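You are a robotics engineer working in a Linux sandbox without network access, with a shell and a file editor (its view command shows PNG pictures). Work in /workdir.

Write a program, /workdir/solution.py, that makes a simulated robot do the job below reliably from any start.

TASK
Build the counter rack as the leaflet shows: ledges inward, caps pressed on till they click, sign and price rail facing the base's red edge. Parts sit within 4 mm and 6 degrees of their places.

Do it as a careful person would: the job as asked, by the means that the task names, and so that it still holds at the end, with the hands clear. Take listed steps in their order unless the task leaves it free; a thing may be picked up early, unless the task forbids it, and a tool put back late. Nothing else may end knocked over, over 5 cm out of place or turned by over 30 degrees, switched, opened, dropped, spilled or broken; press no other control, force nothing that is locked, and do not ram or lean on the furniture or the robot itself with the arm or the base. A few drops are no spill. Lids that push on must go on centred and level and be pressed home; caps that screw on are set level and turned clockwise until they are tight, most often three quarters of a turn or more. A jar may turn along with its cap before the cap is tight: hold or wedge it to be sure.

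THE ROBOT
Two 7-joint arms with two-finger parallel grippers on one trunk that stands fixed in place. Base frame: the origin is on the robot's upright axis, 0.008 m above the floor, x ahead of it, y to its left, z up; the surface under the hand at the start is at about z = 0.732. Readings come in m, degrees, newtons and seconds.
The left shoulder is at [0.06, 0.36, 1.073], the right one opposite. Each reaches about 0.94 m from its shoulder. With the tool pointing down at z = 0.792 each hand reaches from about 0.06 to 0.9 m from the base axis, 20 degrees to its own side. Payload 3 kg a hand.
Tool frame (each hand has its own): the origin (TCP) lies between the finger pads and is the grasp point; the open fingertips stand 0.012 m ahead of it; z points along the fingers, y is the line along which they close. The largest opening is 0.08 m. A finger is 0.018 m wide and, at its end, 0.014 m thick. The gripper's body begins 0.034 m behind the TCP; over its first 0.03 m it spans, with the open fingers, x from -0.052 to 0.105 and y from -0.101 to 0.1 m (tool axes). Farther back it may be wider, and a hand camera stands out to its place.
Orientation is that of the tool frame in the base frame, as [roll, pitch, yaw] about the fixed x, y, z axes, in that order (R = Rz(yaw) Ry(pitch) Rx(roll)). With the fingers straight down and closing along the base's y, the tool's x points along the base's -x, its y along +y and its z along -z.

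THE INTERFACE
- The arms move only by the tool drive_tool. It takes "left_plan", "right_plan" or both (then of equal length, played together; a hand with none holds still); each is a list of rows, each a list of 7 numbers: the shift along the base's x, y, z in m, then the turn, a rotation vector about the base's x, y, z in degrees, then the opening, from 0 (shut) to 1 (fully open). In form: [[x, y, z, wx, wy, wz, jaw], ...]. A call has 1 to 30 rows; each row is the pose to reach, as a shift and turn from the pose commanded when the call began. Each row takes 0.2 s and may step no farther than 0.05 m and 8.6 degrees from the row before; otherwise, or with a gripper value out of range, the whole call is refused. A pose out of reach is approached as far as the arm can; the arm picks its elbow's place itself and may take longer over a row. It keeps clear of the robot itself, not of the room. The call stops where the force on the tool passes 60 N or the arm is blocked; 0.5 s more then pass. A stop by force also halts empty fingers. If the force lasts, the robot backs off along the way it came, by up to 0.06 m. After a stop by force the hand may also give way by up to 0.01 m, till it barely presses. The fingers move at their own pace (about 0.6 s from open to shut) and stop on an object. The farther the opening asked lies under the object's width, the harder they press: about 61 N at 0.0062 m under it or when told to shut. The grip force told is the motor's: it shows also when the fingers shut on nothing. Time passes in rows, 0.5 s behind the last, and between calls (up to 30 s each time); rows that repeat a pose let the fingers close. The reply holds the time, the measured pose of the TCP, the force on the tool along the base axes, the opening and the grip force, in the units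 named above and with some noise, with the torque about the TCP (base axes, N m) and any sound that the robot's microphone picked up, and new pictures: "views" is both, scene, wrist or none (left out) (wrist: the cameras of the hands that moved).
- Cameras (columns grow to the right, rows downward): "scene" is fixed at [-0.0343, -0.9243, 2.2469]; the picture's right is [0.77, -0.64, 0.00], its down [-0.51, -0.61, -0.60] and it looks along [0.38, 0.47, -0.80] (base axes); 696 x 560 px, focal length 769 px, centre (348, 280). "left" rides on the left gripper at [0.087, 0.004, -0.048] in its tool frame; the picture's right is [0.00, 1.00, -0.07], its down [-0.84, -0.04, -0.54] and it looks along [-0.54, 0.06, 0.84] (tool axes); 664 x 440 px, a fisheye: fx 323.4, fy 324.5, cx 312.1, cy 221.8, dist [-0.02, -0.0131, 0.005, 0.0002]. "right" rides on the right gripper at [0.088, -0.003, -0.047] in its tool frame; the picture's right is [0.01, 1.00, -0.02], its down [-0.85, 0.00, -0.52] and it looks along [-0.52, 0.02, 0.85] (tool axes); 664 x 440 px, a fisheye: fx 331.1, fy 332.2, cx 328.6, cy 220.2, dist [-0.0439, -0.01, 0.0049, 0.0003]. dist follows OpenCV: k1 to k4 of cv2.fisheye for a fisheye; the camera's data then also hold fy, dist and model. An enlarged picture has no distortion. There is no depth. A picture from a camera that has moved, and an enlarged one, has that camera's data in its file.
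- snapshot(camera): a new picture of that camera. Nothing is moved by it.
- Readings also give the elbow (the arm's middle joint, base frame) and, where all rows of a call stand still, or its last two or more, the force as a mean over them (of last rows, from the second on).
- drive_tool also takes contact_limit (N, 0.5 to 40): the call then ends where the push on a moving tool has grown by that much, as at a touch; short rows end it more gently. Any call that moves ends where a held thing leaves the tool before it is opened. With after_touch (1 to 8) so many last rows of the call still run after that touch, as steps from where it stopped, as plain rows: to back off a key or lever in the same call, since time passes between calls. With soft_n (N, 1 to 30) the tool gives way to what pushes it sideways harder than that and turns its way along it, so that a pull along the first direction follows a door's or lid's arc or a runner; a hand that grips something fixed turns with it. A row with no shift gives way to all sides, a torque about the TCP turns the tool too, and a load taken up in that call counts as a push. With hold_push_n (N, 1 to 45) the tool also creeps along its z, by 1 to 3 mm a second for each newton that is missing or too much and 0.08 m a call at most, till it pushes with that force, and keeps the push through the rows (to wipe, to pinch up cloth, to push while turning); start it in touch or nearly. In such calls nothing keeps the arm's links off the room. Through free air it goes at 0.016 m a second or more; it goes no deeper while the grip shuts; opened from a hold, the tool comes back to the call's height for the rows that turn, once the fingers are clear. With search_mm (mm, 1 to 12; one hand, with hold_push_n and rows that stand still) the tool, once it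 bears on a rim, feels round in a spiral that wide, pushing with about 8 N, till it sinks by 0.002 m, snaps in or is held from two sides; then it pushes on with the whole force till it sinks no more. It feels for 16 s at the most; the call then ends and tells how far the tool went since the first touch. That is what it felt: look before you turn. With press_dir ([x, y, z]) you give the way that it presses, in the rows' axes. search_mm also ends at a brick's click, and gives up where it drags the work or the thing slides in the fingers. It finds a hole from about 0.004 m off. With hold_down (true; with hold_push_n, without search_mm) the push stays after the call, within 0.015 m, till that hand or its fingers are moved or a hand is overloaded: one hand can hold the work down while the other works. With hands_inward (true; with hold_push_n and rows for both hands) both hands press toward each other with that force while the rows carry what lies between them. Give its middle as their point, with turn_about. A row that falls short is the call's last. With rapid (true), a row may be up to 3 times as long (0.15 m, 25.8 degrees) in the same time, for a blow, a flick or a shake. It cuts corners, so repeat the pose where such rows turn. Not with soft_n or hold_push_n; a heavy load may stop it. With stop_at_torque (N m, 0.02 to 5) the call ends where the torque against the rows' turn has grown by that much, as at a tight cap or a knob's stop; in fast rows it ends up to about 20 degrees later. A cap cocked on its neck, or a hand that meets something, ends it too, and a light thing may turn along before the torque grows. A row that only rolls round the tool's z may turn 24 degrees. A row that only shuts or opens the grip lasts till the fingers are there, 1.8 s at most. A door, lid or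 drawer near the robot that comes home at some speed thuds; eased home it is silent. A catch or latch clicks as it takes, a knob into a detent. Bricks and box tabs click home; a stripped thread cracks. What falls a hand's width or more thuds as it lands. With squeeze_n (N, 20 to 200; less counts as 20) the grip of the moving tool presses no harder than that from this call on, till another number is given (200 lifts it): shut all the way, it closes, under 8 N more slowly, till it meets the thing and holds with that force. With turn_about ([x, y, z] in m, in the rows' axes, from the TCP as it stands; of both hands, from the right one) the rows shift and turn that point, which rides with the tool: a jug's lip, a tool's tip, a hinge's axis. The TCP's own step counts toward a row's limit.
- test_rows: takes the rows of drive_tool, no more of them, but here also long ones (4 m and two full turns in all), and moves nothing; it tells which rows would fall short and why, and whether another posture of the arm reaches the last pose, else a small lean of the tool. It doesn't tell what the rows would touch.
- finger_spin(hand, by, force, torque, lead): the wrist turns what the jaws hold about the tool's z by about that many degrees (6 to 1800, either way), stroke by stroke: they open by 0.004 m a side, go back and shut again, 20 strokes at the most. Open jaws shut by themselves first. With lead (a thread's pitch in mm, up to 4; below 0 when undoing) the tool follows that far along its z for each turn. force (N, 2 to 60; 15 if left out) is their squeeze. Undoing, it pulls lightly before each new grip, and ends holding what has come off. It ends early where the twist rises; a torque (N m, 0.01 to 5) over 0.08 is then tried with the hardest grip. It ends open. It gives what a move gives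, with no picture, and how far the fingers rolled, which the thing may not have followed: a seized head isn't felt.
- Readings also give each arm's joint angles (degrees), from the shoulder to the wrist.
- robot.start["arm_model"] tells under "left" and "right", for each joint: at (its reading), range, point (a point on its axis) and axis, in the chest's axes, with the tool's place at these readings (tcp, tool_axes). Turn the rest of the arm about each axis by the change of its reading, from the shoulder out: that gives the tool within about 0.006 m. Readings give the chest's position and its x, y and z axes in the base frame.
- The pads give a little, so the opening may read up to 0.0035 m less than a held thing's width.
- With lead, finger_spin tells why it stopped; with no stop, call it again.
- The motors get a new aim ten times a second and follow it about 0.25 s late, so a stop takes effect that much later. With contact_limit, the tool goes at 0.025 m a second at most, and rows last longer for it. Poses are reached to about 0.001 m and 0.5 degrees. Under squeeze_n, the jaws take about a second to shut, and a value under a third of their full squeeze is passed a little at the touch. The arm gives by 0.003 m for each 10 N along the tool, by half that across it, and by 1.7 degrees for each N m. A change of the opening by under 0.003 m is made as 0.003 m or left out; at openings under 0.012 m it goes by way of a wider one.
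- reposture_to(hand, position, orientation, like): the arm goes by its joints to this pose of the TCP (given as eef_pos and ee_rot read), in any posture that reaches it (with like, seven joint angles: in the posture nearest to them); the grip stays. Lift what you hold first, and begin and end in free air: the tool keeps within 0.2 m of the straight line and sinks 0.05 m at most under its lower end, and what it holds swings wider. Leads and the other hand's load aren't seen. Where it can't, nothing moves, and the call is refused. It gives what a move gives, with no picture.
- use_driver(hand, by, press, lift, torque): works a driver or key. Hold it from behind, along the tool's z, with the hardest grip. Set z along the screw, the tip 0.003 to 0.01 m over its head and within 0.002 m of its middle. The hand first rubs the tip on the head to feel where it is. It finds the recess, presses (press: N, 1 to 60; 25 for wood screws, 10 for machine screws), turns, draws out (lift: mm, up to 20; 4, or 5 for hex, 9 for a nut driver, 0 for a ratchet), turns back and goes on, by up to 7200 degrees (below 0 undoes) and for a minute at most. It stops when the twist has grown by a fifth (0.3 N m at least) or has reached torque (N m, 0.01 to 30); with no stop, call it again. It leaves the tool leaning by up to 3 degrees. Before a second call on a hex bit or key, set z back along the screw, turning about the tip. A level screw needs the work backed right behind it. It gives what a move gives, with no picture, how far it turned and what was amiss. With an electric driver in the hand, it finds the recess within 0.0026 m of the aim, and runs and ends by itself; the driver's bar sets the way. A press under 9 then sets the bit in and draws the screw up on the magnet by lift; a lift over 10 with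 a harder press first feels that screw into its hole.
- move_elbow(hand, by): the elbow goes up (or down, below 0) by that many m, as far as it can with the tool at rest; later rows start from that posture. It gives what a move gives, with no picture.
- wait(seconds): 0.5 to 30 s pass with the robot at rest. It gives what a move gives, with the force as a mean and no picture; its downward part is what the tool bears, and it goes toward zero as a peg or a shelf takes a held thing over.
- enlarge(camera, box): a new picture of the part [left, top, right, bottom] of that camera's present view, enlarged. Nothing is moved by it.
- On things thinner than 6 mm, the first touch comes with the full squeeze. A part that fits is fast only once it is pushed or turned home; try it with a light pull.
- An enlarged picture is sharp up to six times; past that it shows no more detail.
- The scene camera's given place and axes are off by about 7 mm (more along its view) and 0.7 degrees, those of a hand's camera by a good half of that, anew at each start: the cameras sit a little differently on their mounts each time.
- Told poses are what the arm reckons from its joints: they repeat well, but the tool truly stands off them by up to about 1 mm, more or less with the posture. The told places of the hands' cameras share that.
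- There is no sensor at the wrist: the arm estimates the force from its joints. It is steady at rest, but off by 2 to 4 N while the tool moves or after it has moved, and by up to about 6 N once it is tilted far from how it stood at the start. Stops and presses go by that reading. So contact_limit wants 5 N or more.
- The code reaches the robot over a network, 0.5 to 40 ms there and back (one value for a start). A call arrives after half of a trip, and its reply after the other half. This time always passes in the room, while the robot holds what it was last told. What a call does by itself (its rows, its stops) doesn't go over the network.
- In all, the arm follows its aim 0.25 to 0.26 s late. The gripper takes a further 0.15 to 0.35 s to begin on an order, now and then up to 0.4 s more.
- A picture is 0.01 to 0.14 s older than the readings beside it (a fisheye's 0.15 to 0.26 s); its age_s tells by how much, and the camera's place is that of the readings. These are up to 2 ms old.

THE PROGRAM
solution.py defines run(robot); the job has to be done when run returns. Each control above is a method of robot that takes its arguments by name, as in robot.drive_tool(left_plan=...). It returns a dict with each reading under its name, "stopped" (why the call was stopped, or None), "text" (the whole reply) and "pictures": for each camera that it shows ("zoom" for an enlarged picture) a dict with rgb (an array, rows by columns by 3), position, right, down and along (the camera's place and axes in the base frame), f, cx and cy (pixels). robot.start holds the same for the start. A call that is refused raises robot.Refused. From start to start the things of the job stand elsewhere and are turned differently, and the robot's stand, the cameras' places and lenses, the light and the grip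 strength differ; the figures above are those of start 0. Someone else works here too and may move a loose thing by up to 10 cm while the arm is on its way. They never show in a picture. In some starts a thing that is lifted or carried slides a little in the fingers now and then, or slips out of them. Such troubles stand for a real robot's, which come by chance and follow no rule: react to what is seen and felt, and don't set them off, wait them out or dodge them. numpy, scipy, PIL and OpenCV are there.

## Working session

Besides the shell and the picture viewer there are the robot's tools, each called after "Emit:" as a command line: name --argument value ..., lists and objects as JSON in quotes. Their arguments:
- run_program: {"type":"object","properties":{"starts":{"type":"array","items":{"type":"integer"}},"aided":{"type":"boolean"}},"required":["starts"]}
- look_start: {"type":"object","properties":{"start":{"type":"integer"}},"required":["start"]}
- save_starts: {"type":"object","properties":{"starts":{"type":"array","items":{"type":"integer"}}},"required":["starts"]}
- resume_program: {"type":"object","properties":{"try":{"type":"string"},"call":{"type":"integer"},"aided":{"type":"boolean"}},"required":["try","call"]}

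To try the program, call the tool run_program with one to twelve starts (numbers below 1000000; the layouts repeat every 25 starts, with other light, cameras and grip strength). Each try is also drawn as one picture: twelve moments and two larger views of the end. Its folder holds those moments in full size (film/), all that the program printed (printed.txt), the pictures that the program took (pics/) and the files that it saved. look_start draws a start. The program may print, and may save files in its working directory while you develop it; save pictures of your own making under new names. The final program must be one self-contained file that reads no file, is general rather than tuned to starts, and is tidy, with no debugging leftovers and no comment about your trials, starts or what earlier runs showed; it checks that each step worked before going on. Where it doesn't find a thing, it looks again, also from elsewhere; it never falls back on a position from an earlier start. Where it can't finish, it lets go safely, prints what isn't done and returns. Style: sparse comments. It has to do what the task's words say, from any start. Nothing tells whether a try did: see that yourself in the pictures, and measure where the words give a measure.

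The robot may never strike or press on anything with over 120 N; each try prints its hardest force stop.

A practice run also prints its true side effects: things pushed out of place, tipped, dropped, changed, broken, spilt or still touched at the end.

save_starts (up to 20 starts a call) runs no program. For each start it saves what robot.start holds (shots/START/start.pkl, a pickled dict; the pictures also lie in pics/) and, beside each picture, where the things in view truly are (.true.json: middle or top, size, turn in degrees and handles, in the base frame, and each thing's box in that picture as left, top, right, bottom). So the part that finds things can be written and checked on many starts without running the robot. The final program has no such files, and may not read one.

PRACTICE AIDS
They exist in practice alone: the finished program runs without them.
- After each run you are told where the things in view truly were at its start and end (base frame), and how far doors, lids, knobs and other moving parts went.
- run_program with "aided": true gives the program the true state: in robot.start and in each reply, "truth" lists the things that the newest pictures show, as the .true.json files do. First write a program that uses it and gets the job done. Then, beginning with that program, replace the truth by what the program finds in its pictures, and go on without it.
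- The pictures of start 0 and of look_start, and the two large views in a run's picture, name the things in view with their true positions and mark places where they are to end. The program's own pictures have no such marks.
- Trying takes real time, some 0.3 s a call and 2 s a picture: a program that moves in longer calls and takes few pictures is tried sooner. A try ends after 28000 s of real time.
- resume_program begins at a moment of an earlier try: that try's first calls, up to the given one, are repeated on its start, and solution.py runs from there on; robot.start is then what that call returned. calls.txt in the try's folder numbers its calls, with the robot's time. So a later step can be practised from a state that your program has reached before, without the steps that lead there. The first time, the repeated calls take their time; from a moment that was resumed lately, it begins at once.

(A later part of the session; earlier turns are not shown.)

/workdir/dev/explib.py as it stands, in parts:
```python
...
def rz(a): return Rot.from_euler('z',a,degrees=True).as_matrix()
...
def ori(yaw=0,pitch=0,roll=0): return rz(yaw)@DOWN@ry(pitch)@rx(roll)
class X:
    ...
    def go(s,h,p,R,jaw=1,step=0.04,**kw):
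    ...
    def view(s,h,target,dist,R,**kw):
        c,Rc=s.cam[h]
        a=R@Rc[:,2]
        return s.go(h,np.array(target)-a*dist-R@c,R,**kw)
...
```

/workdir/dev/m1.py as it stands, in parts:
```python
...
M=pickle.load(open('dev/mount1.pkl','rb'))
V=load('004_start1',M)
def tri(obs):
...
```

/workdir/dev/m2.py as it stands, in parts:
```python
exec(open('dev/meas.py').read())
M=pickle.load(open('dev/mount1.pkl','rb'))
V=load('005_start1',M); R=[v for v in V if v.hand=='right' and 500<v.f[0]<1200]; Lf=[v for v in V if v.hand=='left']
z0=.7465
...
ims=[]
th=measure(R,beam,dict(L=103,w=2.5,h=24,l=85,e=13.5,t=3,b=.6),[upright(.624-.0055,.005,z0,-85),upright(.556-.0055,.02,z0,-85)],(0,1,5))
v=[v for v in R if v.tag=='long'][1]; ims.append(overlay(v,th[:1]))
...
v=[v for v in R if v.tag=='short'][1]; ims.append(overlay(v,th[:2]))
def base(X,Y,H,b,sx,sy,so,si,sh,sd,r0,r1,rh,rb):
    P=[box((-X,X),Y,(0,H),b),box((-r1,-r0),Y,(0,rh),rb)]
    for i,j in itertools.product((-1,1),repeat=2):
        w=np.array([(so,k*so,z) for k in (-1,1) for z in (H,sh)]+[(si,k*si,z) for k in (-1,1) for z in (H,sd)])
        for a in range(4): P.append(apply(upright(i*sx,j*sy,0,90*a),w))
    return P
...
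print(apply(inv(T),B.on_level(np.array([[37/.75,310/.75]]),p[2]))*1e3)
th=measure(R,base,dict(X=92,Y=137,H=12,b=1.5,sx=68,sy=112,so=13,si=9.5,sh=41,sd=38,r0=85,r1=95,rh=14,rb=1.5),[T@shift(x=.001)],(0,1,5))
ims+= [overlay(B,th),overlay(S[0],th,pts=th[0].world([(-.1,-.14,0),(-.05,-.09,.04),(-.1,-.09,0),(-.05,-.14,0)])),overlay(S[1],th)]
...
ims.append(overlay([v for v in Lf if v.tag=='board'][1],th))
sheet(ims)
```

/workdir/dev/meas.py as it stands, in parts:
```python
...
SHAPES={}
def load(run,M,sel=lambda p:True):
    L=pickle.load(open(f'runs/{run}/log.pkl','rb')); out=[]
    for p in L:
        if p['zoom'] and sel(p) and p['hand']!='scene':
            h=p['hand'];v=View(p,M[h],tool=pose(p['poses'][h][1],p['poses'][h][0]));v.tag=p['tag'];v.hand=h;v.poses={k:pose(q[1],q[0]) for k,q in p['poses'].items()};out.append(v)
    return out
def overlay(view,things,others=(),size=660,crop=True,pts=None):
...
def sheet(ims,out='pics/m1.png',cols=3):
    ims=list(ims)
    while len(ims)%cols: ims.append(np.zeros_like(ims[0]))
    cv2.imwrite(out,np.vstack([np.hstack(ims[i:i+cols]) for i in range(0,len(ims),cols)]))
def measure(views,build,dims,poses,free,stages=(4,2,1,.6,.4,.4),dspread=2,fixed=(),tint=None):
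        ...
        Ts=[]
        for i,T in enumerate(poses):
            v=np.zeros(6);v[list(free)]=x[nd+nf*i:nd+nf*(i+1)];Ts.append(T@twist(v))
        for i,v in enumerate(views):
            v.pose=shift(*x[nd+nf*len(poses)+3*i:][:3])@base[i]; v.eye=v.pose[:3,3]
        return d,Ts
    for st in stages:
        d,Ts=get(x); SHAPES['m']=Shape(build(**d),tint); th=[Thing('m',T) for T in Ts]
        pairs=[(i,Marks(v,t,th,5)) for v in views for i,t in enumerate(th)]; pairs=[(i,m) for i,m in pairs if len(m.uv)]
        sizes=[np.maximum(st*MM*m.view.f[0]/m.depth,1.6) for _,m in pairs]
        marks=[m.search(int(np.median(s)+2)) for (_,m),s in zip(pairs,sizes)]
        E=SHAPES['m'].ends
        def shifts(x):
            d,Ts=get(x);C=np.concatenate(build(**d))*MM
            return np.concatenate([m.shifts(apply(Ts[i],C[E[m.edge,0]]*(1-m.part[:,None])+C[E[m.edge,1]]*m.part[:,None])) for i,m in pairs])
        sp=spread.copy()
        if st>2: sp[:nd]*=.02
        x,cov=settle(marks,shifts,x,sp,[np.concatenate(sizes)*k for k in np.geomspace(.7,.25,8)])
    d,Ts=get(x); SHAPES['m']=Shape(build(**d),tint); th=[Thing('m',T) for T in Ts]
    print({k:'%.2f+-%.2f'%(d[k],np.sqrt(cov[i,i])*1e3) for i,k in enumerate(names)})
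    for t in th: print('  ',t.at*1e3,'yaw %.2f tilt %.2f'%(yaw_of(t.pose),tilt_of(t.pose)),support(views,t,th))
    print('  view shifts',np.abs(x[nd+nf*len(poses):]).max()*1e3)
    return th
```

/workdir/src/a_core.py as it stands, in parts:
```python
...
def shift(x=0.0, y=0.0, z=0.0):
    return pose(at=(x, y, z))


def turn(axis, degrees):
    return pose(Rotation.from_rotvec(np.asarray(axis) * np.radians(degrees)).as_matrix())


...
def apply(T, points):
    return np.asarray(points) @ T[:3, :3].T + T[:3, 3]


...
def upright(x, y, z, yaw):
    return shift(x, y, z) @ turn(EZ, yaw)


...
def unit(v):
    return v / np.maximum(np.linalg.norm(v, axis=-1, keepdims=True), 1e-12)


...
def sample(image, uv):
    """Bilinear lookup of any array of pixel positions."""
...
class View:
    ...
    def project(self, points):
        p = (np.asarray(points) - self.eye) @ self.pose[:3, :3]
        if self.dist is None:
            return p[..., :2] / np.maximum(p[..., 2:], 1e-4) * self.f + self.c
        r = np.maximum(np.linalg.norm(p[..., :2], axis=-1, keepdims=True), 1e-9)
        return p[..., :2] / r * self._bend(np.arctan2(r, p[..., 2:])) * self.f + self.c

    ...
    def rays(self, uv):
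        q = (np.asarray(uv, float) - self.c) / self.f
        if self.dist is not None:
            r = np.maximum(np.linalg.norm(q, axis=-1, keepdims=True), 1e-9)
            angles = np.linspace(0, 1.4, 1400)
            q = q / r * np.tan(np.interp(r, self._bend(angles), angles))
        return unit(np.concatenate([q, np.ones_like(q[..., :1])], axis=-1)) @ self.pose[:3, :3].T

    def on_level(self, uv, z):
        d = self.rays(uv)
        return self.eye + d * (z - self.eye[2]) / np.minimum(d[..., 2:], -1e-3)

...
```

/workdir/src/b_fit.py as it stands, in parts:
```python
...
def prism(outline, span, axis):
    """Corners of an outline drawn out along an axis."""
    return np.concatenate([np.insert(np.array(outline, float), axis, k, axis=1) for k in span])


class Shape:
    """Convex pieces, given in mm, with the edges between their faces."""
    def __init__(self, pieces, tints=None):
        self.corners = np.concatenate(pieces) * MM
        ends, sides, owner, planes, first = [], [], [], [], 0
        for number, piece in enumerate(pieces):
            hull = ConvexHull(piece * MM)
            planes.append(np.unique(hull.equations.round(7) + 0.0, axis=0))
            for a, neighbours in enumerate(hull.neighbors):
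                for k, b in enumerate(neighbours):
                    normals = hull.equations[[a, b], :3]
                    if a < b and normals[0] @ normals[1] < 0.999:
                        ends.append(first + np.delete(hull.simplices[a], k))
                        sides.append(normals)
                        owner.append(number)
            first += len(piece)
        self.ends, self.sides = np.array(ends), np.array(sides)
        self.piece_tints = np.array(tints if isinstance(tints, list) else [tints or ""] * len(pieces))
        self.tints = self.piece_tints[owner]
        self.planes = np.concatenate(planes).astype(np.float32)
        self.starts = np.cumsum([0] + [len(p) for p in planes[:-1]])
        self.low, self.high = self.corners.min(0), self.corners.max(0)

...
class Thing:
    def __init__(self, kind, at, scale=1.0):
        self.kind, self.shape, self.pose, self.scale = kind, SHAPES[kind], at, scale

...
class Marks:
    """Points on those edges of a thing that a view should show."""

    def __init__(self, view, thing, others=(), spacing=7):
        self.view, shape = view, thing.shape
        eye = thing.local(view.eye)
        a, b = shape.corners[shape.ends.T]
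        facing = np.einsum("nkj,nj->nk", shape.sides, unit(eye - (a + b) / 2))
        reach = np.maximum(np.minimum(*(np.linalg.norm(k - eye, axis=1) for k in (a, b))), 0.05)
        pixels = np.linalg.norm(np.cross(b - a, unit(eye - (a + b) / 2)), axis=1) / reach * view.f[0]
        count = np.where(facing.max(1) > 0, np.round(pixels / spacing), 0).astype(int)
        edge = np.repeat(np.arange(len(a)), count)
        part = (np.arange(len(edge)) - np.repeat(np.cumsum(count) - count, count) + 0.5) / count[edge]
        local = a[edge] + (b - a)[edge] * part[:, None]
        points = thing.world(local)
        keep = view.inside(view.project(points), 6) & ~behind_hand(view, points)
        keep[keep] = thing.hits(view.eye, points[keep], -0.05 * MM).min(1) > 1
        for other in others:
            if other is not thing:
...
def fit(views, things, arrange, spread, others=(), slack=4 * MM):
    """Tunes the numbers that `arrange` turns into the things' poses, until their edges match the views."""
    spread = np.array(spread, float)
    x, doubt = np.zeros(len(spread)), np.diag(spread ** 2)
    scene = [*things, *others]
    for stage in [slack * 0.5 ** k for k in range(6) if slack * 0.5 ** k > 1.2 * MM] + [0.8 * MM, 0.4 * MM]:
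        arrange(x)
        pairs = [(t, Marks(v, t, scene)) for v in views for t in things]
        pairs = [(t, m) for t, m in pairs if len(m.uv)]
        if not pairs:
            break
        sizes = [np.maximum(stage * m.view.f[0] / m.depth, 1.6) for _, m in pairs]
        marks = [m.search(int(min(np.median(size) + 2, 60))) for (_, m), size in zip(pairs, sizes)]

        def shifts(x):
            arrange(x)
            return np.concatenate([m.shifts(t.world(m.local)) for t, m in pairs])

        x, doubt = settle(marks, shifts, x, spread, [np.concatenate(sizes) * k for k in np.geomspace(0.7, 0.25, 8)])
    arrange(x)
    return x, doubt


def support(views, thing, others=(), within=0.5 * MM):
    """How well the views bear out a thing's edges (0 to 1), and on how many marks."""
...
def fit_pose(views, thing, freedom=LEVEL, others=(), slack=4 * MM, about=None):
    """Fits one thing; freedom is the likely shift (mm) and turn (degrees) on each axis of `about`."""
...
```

View /workdir/pics/m1.png

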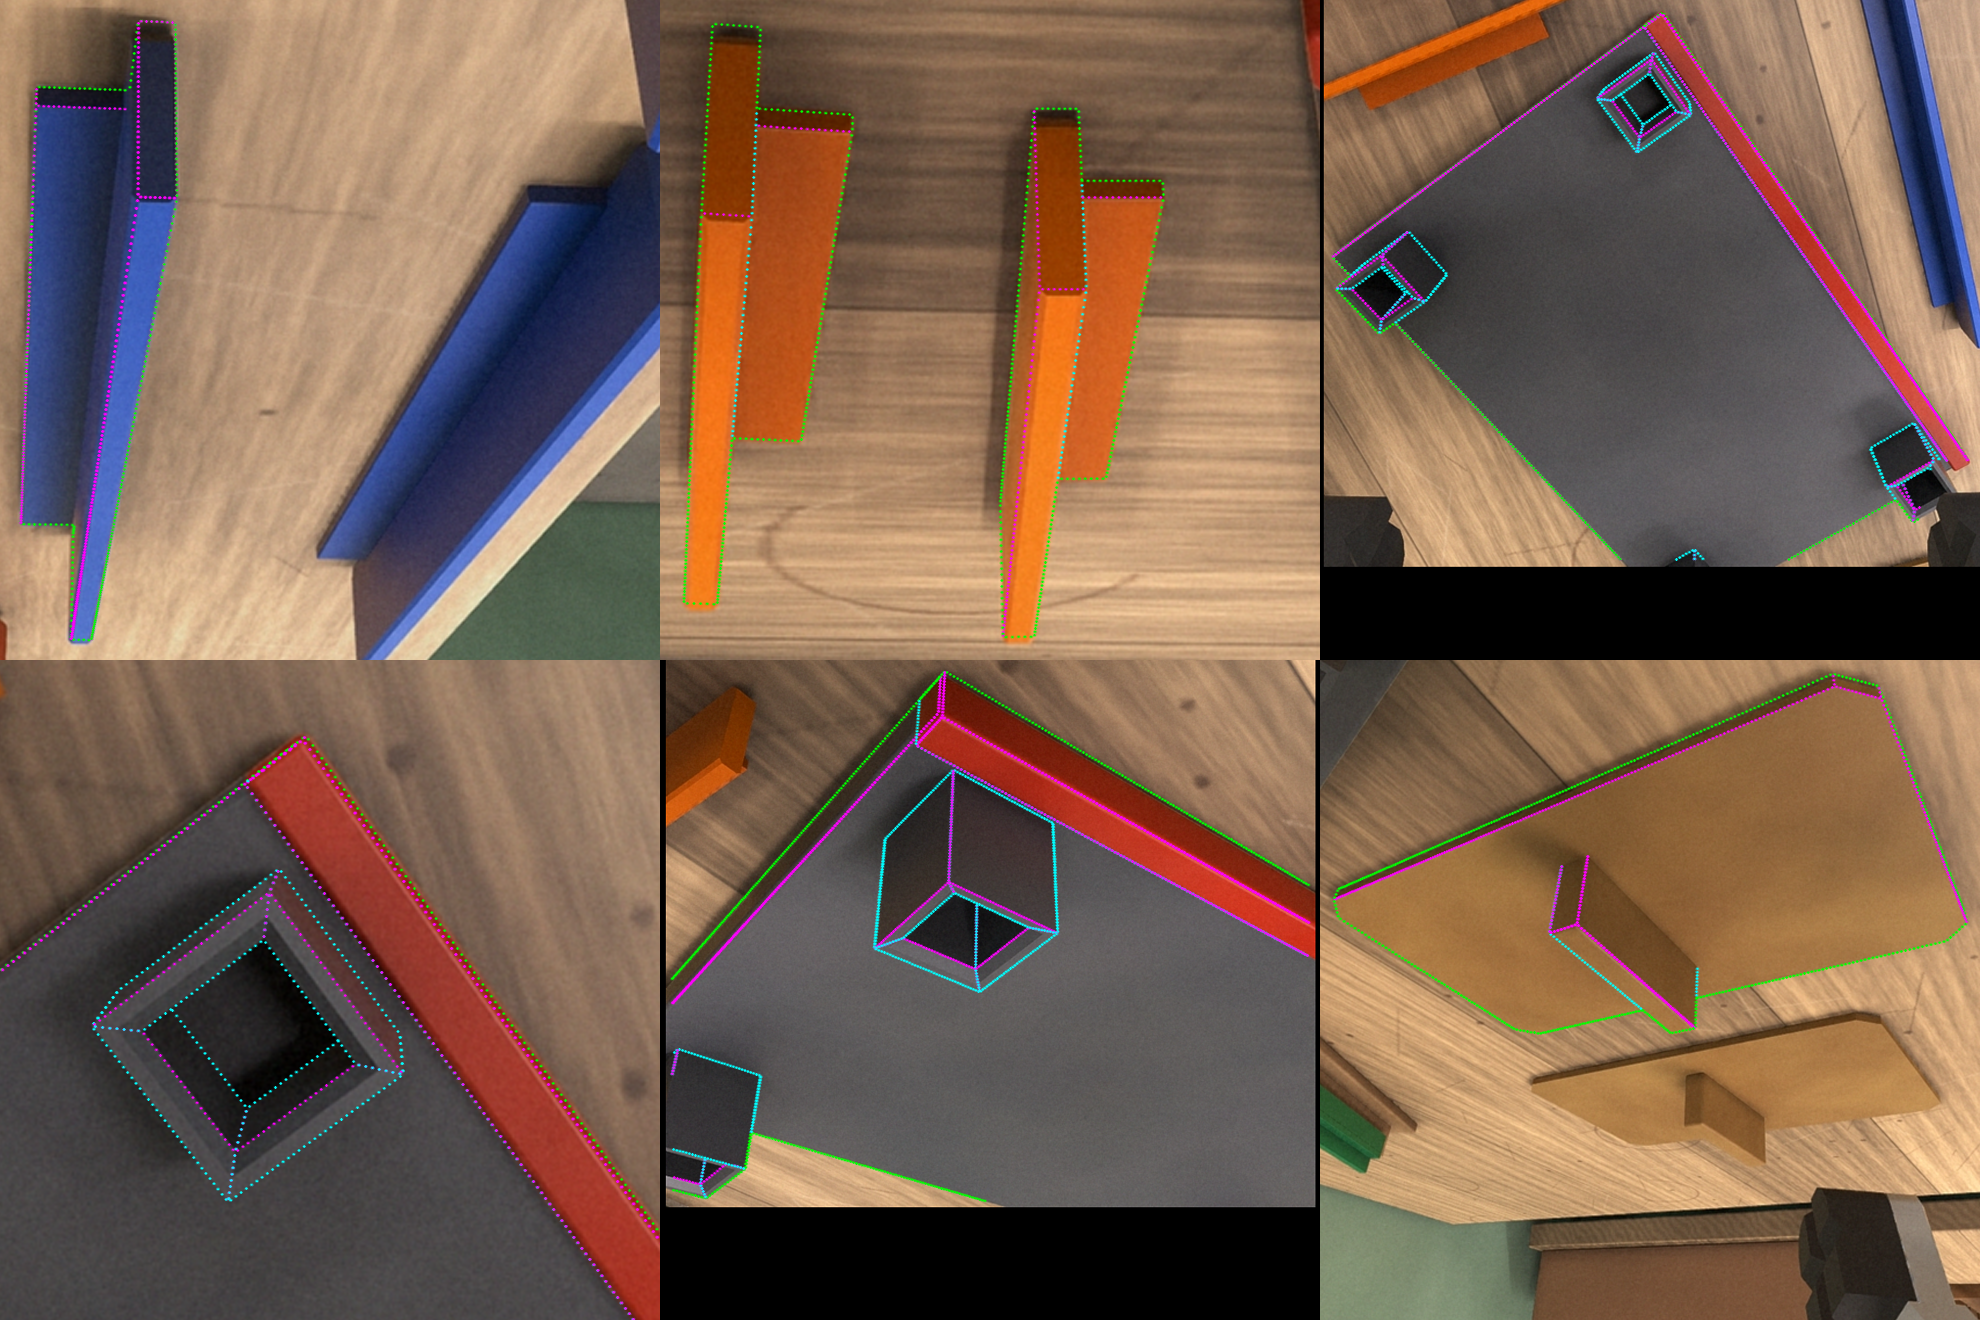

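```bash
cd /workdir; python3 - <<'E'
s=open('src/b_fit.py').read()
s=s.replace("ends, sides, owner, planes, first = [], [], [], [], 0","ends, sides, widths, owner, planes, first = [], [], [], [], [], 0")
s=s.replace("""                        ends.append(first + np.delete(hull.simplices[a], k))
""","""                        pair = np.delete(hull.simplices[a], k)
                        rest = (piece - piece[pair[0]]) * MM
                        away = np.linalg.norm(np.cross(rest, unit(rest[pair[1]])), axis=1)
                        widths.append([away[np.abs(rest @ n) < 1e-6].max() for n in normals])
                        ends.append(first + pair)
""")
s=s.replace("self.ends, self.sides = np.array(ends), np.array(sides)","self.ends, self.sides, self.widths = np.array(ends), np.array(sides), np.array(widths)")
s=s.replace("def __init__(self, view, thing, others=(), spacing=7):","def __init__(self, view, thing, others=(), spacing=7, narrowest=0):")
s=s.replace("""        count = np.where(facing.max(1) > 0, np.round""","""        crease = (shape.widths * facing).min(1) / reach * view.f[0] > narrowest
        count = np.where(crease | (facing.prod(1) < 0), np.round""")
s=s.replace("Marks(v, t, scene))","Marks(v, t, scene, narrowest=4 * (stage < MM)))")
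open('src/b_fit.py','w').write(s)
s=open('dev/meas.py').read()
s=s.replace("Marks(v,t,th,5)","Marks(v,t,th,5,4*(st<3))").replace("support(views,t,th))","'%.2f %d'%support(views,t,th))").replace("'%.2f+-%.2f'%(d[k],np.sqrt(cov[i,i])*1e3)","'%.2f'%(d[k]/.979)")
open('dev/meas.py','w').write(s)
s=open('dev/m2.py').read()
s=s.replace(",(0,1,5))",",(0,1,5),fixed=('b','rb'))").replace("b=.6","b=.75")
s=s.replace("so,si,sh,sd,","so,si,sc,sh,sd,").replace("for z in (H,sd)])","for z in (H,sd)]+[(sc,k*sc,sh) for k in (-1,1)])").replace("si=9.5,sh=41,sd=38","si=9,sc=10.5,sh=41,sd=37").replace("sx=68,sy=112","sx=69,sy=113")
s=s.replace("sheet(ims)","sheet(ims[3:5],'pics/m2.png',2)")
open('dev/m2.py','w').write(s)
E
python3 dev/m2.py
cat > dev/m3.py <<'E'
exec(open('dev/meas.py').read())
M=pickle.load(open('dev/mount1.pkl','rb'))
V=load('005_start1',M); R=[v for v in V if v.hand=='right' and 500<v.f[0]<1200]; Lf=[v for v in V if v.hand=='left']
P=load('004_start1',M)[:6]
def tri(obs):
    A=np.zeros((3,3));b=np.zeros(3)
    for v,uv in obs:
        d=v.rays(np.array(uv,float));Q=np.eye(3)-np.outer(d,d);A+=Q;b+=Q@v.eye
    return np.linalg.solve(A,b)
print(tri([(P[0],(430,277)),(P[1],(968-664,279)),(P[3],(514,968-664))])*1e3)
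print(tri([(P[0],(189,385)),(P[1],(829-664,475)),(P[3],(217,955-664))])*1e3)
def ortho(v,T,ax,lv,a,z,k=4):
    A=np.arange(a[0],a[1],1/k);Z=np.arange(z[1],z[0],-1/k)
    Q=np.zeros((len(Z),len(A),3));Q[...,ax]=A;Q[...,1-ax]=lv;Q[...,2]=Z[:,None]
    im=sample(v.rgb[...,::-1].copy(),v.project(apply(T,Q*MM))).copy()
    for zz in range(int(z[0]/10)*10,z[1],10): y=int((z[1]-zz)*k);cv2.line(im,(0,y),(30,y),(0,255,0));cv2.putText(im,str(zz),(0,y),0,.4,(255,255,255))
    return im
ims=[]
for c,yaw in [((.846,-.262),117),((.799,-.286),27),((.881,-.311),27),((.83,-.347),-63)]:
    T=upright(*c,.758,27)
    for v in (P[5],P[3]):
        e=apply(inv(T),v.eye); ax=int(abs(e[0])>abs(e[1]))
        ims.append(ortho(v,T,ax,np.sign(e[1-ax])*13.5,(-25,25),(0,180),5))
sheet(ims,cols=8)
E
python3 dev/m3.py
```

```text
{'L': '105.61', 'w': '2.41', 'h': '23.82', 'l': '89.29', 'e': '13.66', 't': '2.61'}
   [618.63   5.2  746.5 ] yaw -84.59 tilt 0.00 0.99 1461
   [550.76  20.47 746.5 ] yaw -85.02 tilt 0.00 0.99 936
  view shifts 0.40052510974944444
{'L': '60.44', 'w': '2.48', 'h': '23.73', 'l': '43.98', 'e': '13.49', 't': '2.56'}
   [816.26 -80.11 746.5 ] yaw 8.50 tilt 0.00 0.98 948
   [ 806.24 -122.67  746.5 ] yaw 1.68 tilt 0.00 0.98 877
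   [ 823.99 -176.07  746.5 ] yaw 5.19 tilt 0.00 0.99 551
  view shifts 0.34043247684836164
[ -68.87 -113.74   41.88]
[[  70.84 -112.1    41.88]]
{'X': '95.62', 'Y': '140.92', 'H': '10.89', 'sx': '70.49', 'sy': '115.92', 'so': '13.32', 'si': '9.20', 'sc': '11.22', 'sh': '40.97', 'sd': '38.88', 'r0': '86.67', 'r1': '96.30', 'rh': '14.34'}
   [757.12  90.07 746.5 ] yaw 22.27 tilt 0.00 0.92 3764
  view shifts 1.8976133607809407
{'X': '108.48', 'Y': '63.51', 'c': '8.97', 't': '5.29', 'hx': '5.75', 'hy': '39.90', 'hz': '34.99'}
   [641.9  312.06 747.  ] yaw 5.75 tilt 0.00 0.93 1758
  view shifts 0.45214204531798513
[ 867.22 -291.86  824.29]
[ 824.88 -323.38  939.63]
```

View /workdir/pics/m1.png

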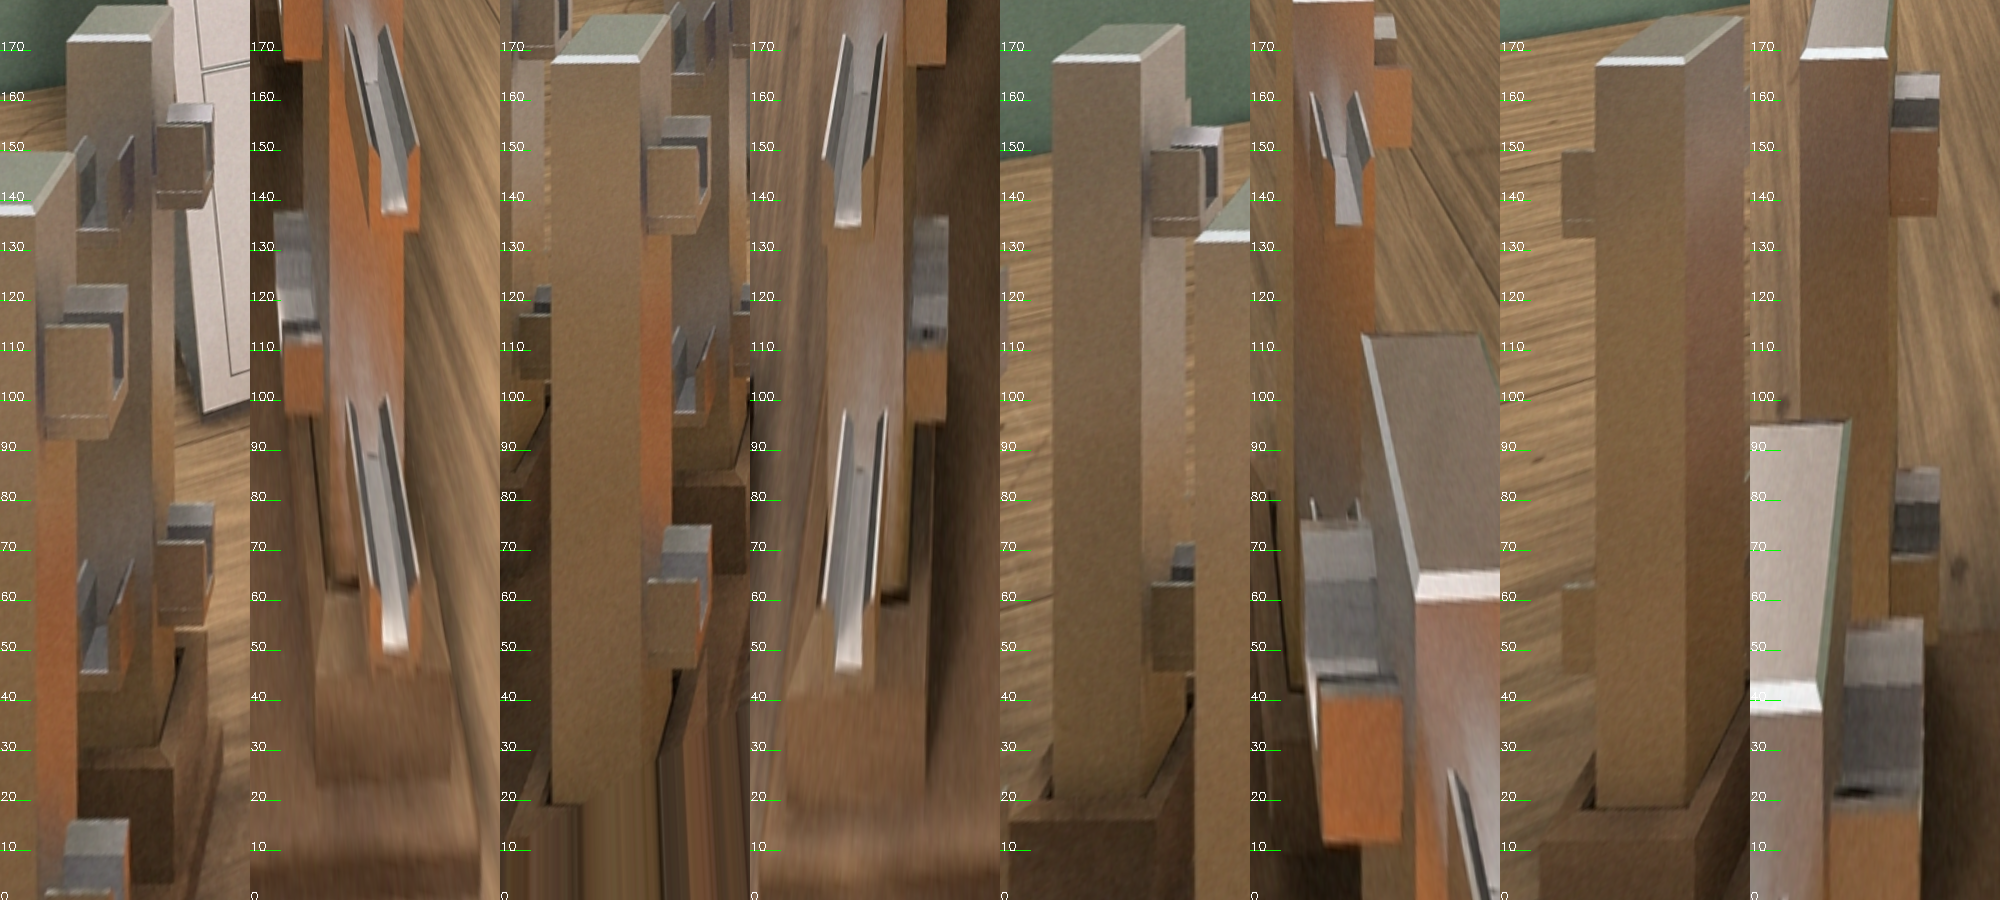

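```bash
cd /workdir; cat > dev/m3.py <<'E'
exec(open('dev/meas.py').read())
M=pickle.load(open('dev/mount1.pkl','rb'))
V=load('005_start1',M); R=[v for v in V if v.hand=='right' and 500<v.f[0]<1200]; Lf=[v for v in V if v.hand=='left']
P=load('004_start1',M)[:6]
def post(w,H,b,e,o,i,tp,z1,z2,ft,ph,vd):
    out=[box(w,w,(0,H),b)]
    for z in (z1,z2):
        parts=[box((w-1,e),o,(z-ft,z))]+[prism([(k*o,z),(k*o,z+ph),(k*tp,z+ph),(k*i,z+ph-vd),(k*i,z)],(w-1,e),0) for k in (-1,1)]
        out+=parts+[apply(turn(EZ,90),p) for p in parts]
    return out
d=dict(w=8.8,H=170.3,b=1.1,e=18.6,o=5.3,i=2.8,tp=4.7,z1=47,z2=134.5,ft=3,ph=14.5,vd=4)
SHAPES['p']=Shape(post(**d))
Ts=[]
for c,yaw in [((.846,-.262),117),((.799,-.286),27),((.881,-.311),27),((.83,-.347),-63)]:
    best=[]
    for k in range(4):
        t=Thing('p',upright(*c,.758,27+90*k)@shift(-.0049,-.0049))
        s=fit_pose(P,t,(5,5,0,0,0,3));best.append((s[0],k,t.pose))
    print([round(b[0],2) for b in best]);Ts.append(max(best)[2])
th=measure(P,post,d,Ts,(0,1,3,4,5),fixed=('b',),stages=(1,.8,.6,.4,.4,.4))
ims=[overlay(P[k],th) for k in (3,5)]
def cap(w,h,b): return [np.concatenate([box(w,w,(0,h-b)),box(w-b,w-b,(1,h))])]
v=[v for v in R if v.tag=='base' and v.f[0]>800][0]
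Ts=[]
for uv in [(202/.75,(622-498)/.75),(330/.75,(843-498)/.75)]:
    p=v.on_level(np.array([uv]),.7465+.012)[0];best=[]
    for y in range(0,90,15):
        SHAPES['c']=Shape(cap(11.5,15,1.5));t=Thing('c',upright(p[0],p[1],.7465,y));best.append((fit_pose(R[:8],t)[0],y,t.pose))
    Ts.append(max(best)[2])
th=measure(R,cap,dict(w=11.5,h=15,b=1.5),Ts,(0,1,5),stages=(2,2,1,.6,.4,.4));ims.append(overlay([v for v in R if v.tag=='long'][1],th[1:]))
S=[v for v in Lf if v.tag=='sign']
def sign(L,H,f,t,l,bk,ch,ci,cw):
    return [box(L,(-f,-f+t),(ci,H)),box(l,(-f,bk),(ci,ch)),box(l,(cw,bk),(0,ci)),box(l,(-f,-cw),(0,ci))]
for c,d,lean in [((.936,.374,.796),dict(L=83.5,H=65,f=5.7,t=4,l=69,bk=5.7,ch=13,ci=10,cw=3),8),((.89,.391,.777),dict(L=78.5,H=25,f=5.7,t=4,l=78.5,bk=5.7,ch=13,ci=10,cw=3),0)]:
    SHAPES['s']=Shape(sign(**d));best=[]
    for lean in (0,4,8):
        t=Thing('s',upright(*c,70)@turn(EX,lean)@shift(z=-d['H']/2e3));best.append((fit_pose(S,t,(4,4,2,5,0,2))[0],lean,t.pose))
    th=measure(S,sign,d,[max(best)[2]],(0,1,2,3,5),stages=(2,2,1,.6,.4,.4))
    ims+=[overlay(S[2],th)]
    if d['H']>60: ims+=[overlay(S[0],th)]
sheet(ims)
E
python3 dev/m3.py
```

```text
[np.float64(0.41), np.float64(0.57), np.float64(0.42), np.float64(0.39)]
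[np.float64(0.57), np.float64(0.39), np.float64(0.38), np.float64(0.39)]
[np.float64(0.54), np.float64(0.42), np.float64(0.35), np.float64(0.39)]
[np.float64(0.38), np.float64(0.42), np.float64(0.38), np.float64(0.55)]
{'w': '9.29', 'H': '173.17', 'e': '19.01', 'o': '5.29', 'i': '2.79', 'tp': '5.43', 'z1': '44.17', 'z2': '134.28', 'ft': '0.01', 'ph': '17.86', 'vd': '3.04'}
   [ 853.22 -264.27  758.  ] yaw 116.73 tilt 0.15 0.82 1030
   [ 796.96 -292.38  758.  ] yaw 26.64 tilt 0.06 0.83 1012
   [ 879.34 -316.89  758.  ] yaw 26.67 tilt 0.13 0.78 978
   [ 823.16 -345.    758.  ] yaw -63.13 tilt 0.11 0.81 1042
  view shifts 1.1156871400977282
{'w': '11.59', 'h': '14.50', 'b': '-0.20'}
   [ 702.77 -187.8   746.5 ] yaw 86.45 tilt 0.00 1.00 268
   [ 671.73 -104.66  746.5 ] yaw 23.34 tilt 0.00 0.96 434
  view shifts 0.42999556055310156
{'L': '84.54', 'H': '65.73', 'f': '1.71', 't': '3.80', 'l': '69.99', 'bk': '6.11', 'ch': '15.89', 'ci': '16.10', 'cw': '2.16'}
   [936.49 374.46 764.79] yaw 69.80 tilt 0.16 0.96 746
  view shifts 0.1889932311349749
{'L': '79.85', 'H': '25.75', 'f': '5.76', 't': '5.03', 'l': '80.09', 'bk': '5.78', 'ch': '15.59', 'ci': '12.46', 'cw': '2.65'}
   [890.3  391.36 764.87] yaw 69.79 tilt 0.06 0.99 409
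  view shifts 0.21744611592491067
```

View /workdir/pics/m1.png

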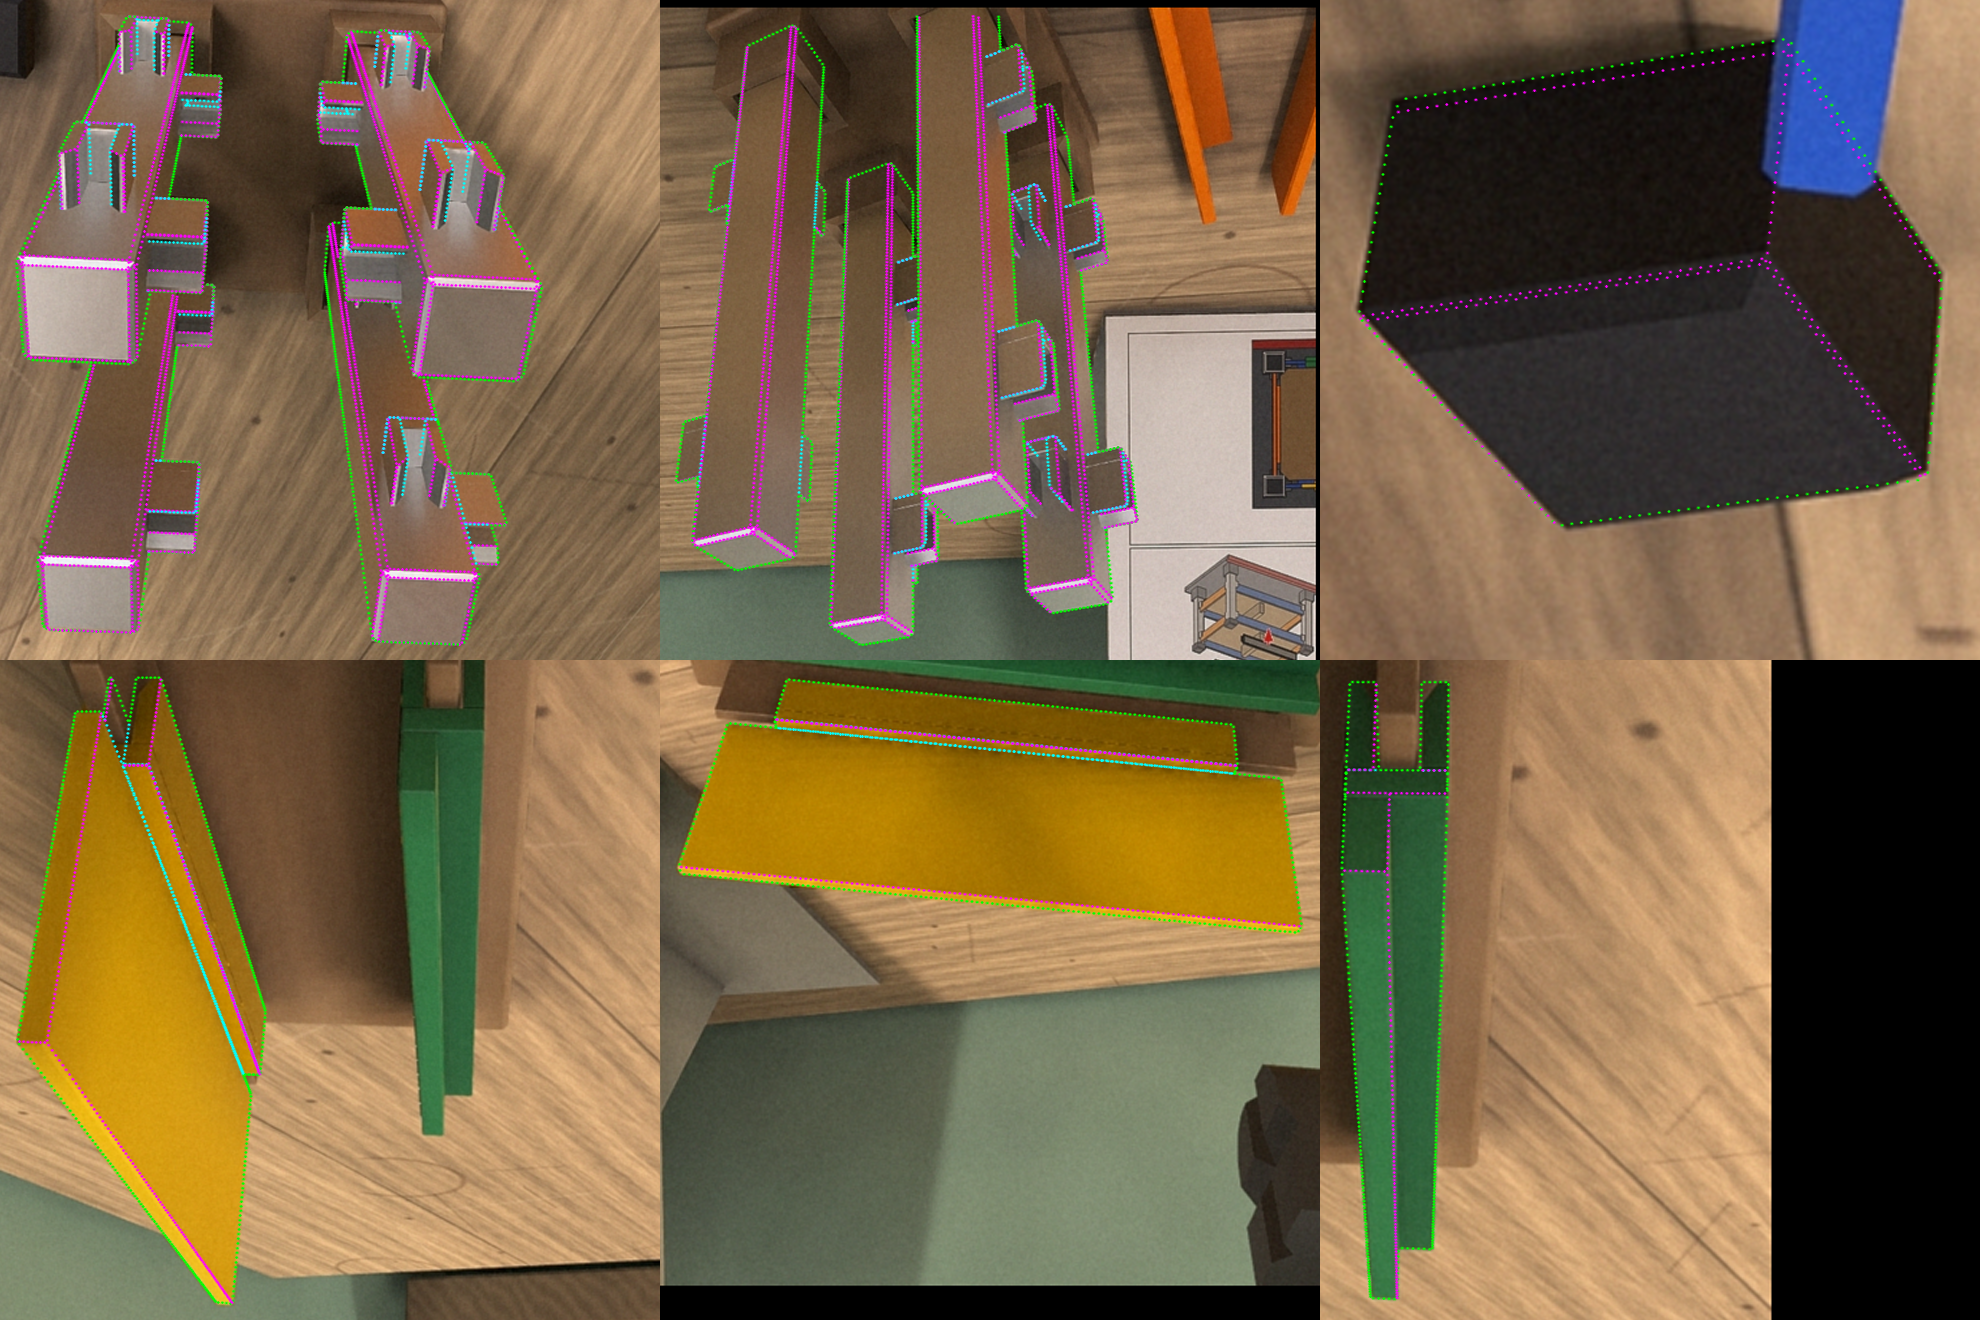

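```bash
cd /workdir
cat > dev/e3.py <<'E'
def run(robot):
    x=X(robot)
    def extra(r): print({k:v for k,v in r.items() if not k.startswith(('left_','chest','text','pictures','truth'))},[l for l in r['text'].split('\n') if not l.startswith(('left_','right_','chest'))])
    x.go('left',[0.5,0.4,1.1],ori())
    c=np.array([.757,.0895,0]);S=c+rz(22.25)@[-.0688,-.113,0]
    R=ori(22.25)
    x.go('right',S+[0,0,.9],R,jaw=.55)
    extra(x.go('right',S+[0,0,.776],R,jaw=.55))
    extra(x.go('right',S+[0,0,.776],R,jaw=0))
    extra(robot.wait(seconds=1))
    for dz in (.002,.005,.01):
        x.go('right',S+[0,0,.776+dz],R,jaw=0,contact_limit=25); r=robot.wait(seconds=.5);print(r['right_contact_force'],r['right_moment'])
    x.go('right',S+[0,0,.777],R,jaw=0)
    for d in (.003,.02,.07):
        r=x.go('right',S+[-d,0,.777],R,jaw=0,step=.005,contact_limit=25);print(r['right_moment'])
        if r['stopped']: break
    extra(r)
    p=x.cmd['right'][0]
    x.go('right',p,R,jaw=.55);x.go('right',p+[0,0,.15],R,jaw=.55)
    extra(robot.test_rows(right_plan=[[.3,0,0,0,0,0,1]]))
    extra(robot.test_rows(right_plan=[[-.1,0,0,0,0,0,1]]))
E
cat dev/explib.py dev/e3.py > solution.py; python3 - <<'E'
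import json,glob,numpy as np
rows=[]
for s in range(12):
    d={}
    for f in glob.glob(f'/workdir/shots/{s}/pics/*.true.json'):
        for t in json.load(open(f))['things']: d[t['name']]=t
    rows.append([d['counter rack base']['size'][0],d['counter rack base']['size'][1],d['long beam']['size'][0],d['short beam']['size'][0],d['rack post']['size'][2],*d['shelf board']['size'],d['yellow header sign']['size'][0],d['green price rail']['size'][0],d['counter rack base']['size'][2],d['rack post']['foot_top_z'][0]-d['long beam']['foot_top_z'][0],d['green price rail']['foot_top_z'][0]-d['long beam']['foot_top_z'][0]])
A=np.array(rows);s=A[:,[0,8,9]].sum(1)/.61
print(np.round((A/s[:,None]).mean(0)*1e3,2),np.round((A/s[:,None]).std(0)*1e3,2),s.round(4))
E
```

```text
[279.95 191.08 210.05 119.99 172.95 217.05 126.99  35.   170.   160.05
  42.08  11.97  18.13] [0.29 0.33 0.3  0.36 0.29 0.24 0.35 0.32 0.3  0.19 0.34 0.52 0.5 ] [1.0049 0.9803 0.9623 0.982  1.0131 1.018  0.9869 0.9672 0.9426 1.0213
 0.9672 1.0131]
```

Emit:
run_program --starts '[1]' --aided true

```text
start 1: the program ran to its end; ended at 23 s after 19 calls; force stops 0; side effects: none; picture: runs/006_start1/film.png
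truly, at the start (base frame, m): shelf board middle [0.671, 0.491, 0.763], turned 7.0 degrees; yellow header sign middle [0.936, 0.374, 0.796], turned 70.0 degrees; green price rail middle [0.89, 0.391, 0.777], turned 70.0 degrees; shelf board middle [0.641, 0.312, 0.763], turned 6.0 degrees; counter rack base middle [0.756, 0.088, 0.767], turned -68.0 degrees; long beam middle [0.624, 0.005, 0.758], turned -85.0 degrees; long beam middle [0.556, 0.02, 0.758], turned -85.0 degrees; short beam middle [0.815, -0.075, 0.758], turned 9.0 degrees; short beam middle [0.805, -0.118, 0.758], turned 2.0 degrees; short beam middle [0.823, -0.171, 0.758], turned 5.0 degrees; long beam middle [0.661, -0.244, 0.758], turned -93.0 degrees; long beam middle [0.606, -0.217, 0.758], turned -77.0 degrees; short beam middle [0.83, -0.216, 0.758], turned 23.0 degrees; rack post middle [0.846, -0.262, 0.843], turned 117.0 degrees; rack post middle [0.799, -0.286, 0.843], turned 27.0 degrees; rack post middle [0.881, -0.311, 0.843], turned 27.0 degrees
truly, at the end (base frame, m): shelf board middle [0.671, 0.491, 0.763], turned 7.0 degrees; yellow header sign middle [0.936, 0.374, 0.796], turned 70.0 degrees; green price rail middle [0.89, 0.391, 0.777], turned 70.0 degrees; shelf board middle [0.641, 0.312, 0.763], turned 6.0 degrees; counter rack base middle [0.692, 0.089, 0.767], turned -69.0 degrees; long beam middle [0.609, 0.002, 0.758], turned -75.0 degrees; long beam middle [0.556, 0.02, 0.758], turned -85.0 degrees; short beam middle [0.815, -0.075, 0.758], turned 9.0 degrees; short beam middle [0.805, -0.118, 0.758], turned 2.0 degrees; short beam middle [0.823, -0.171, 0.758], turned 5.0 degrees; long beam middle [0.661, -0.244, 0.758], turned -93.0 degrees; long beam middle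 [0.606, -0.217, 0.758], turned -77.0 degrees; short beam middle [0.83, -0.216, 0.758], turned 23.0 degrees; rack post middle [0.846, -0.262, 0.843], turned 117.0 degrees; rack post middle [0.799, -0.286, 0.843], turned 27.0 degrees; rack post middle [0.881, -0.311, 0.843], turned 27.0 degrees
.14, 0.25, 0.06]
SHORT ['time_s: 10.8', "right joints allow a turn about the tool's z of: [130.0, -230.0]"] ['stopped', 'text', 'time_s', "right joints allow a turn about the tool's z of", 'truth', 'pictures']
right [ 0.7361 -0.0411  0.781 ] err [-1.  -0.3 -5.6] [ 0.    0.   -0.15] [19.6, 58.7, 7.9, 71.9, -8.8, 49.9, 7.3] [0.8, -0.3, -9.7]
[0.1, -1.8, -7.1] [-0.09, -0.01, 0.14]
right [ 0.7361 -0.0411  0.786 ] err [ 0.5  0.5 -0.6] [-1.43  0.06  0.16] [20.4, 58.3, 7.3, 70.8, -9.4, 52.2, 7.7] [0.4, 1.7, -18.6]
[0.5, 1.8, -17.8] [-0.58, 0.03, 0.22]
right [ 0.7361 -0.0411  0.777 ] err [ 1.1 -0.7  1.9] [ 0.17 -0.15  0.35] [19.4, 58.6, 8.0, 71.7, -8.8, 50.1, 6.7] [0.9, -2.2, -12.5]
right [ 0.7331 -0.0411  0.777 ] err [ 1.  -0.2  1.2] [ 0.04 -0.09 -0.15] [19.7, 58.1, 7.9, 72.6, -8.7, 49.7, 7.4] [2.5, -2.5, -12.5]
[0.32, 0.16, -0.15]
right [ 0.7161 -0.0411  0.777 ] err [1.1 0.1 0.7] [-0.41 -0.06 -0.85] [20.2, 55.2, 7.6, 78.1, -9.0, 47.4, 9.2] [3.4, -1.4, -13.9]
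[0.29, 0.21, -0.44]
right [ 0.6661 -0.0411  0.777 ] err [1.6 0.6 1.4] [-0.28 -0.11 -0.85] [21.0, 47.7, 7.7, 92.5, -9.4, 40.4, 11.9] [3.0, -0.2, -14.2]
[0.1, 0.0, -0.34]
{'stopped': None, 'time_s': 19.2, 'right_eef_pos': [0.6677, -0.0405, 0.7784], 'right_ee_rot': [-179.7, 0.0, -158.6], 'right_contact_force': [3.0, -0.2, -14.2], 'right_moment': [0.1, 0.0, -0.34], 'right_gripper_width': 0.0263, 'right_finger_force': 24.2, 'right_joint angles': [21.0, 47.7, 7.7, 92.5, -9.4, 40.4, 11.9], 'right_elbow': [0.3259, -0.2458, 1.2249], "right joints allow a turn about the tool's z of": [140.0, -240.0]} ['time_s: 19.2', "right joints allow a turn about the tool's z of: [140.0, -240.0]"]
right [ 0.6661 -0.0411  0.777 ] err [2.5 0.5 0. ] [ 0.06  0.13 -1.05] [20.7, 48.1, 8.0, 92.0, -9.0, 40.6, 11.7] [0.7, -0.4, 0.0]
SHORT ['time_s: 23.0', "right joints allow a turn about the tool's z of: [120.0, -240.0]"] ['stopped', 'text', 'time_s', "right joints allow a turn about the tool's z of", 'truth', 'pictures']
right [ 0.6661 -0.0411  0.927 ] err [0.3 0.1 5.4] [ 0.02  0.22 -0.15] [19.1, 32.5, 10.3, 93.6, -6.6, 54.7, 9.5] [0.7, -0.8, -1.2]
{'stopped': None, 'right hand would fall short': 'row 1 (row 1: the arm is stretched; short by 0.169 m and 0.0 degrees; no clear posture reaches the last pose from here)'} ['right hand would fall short: row 1 (row 1: the arm is stretched; short by 0.169 m and 0.0 degrees; no clear posture reaches the last pose from here)']
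{'stopped': None, 'every row is in reach': ''} ['every row is in reach']
```

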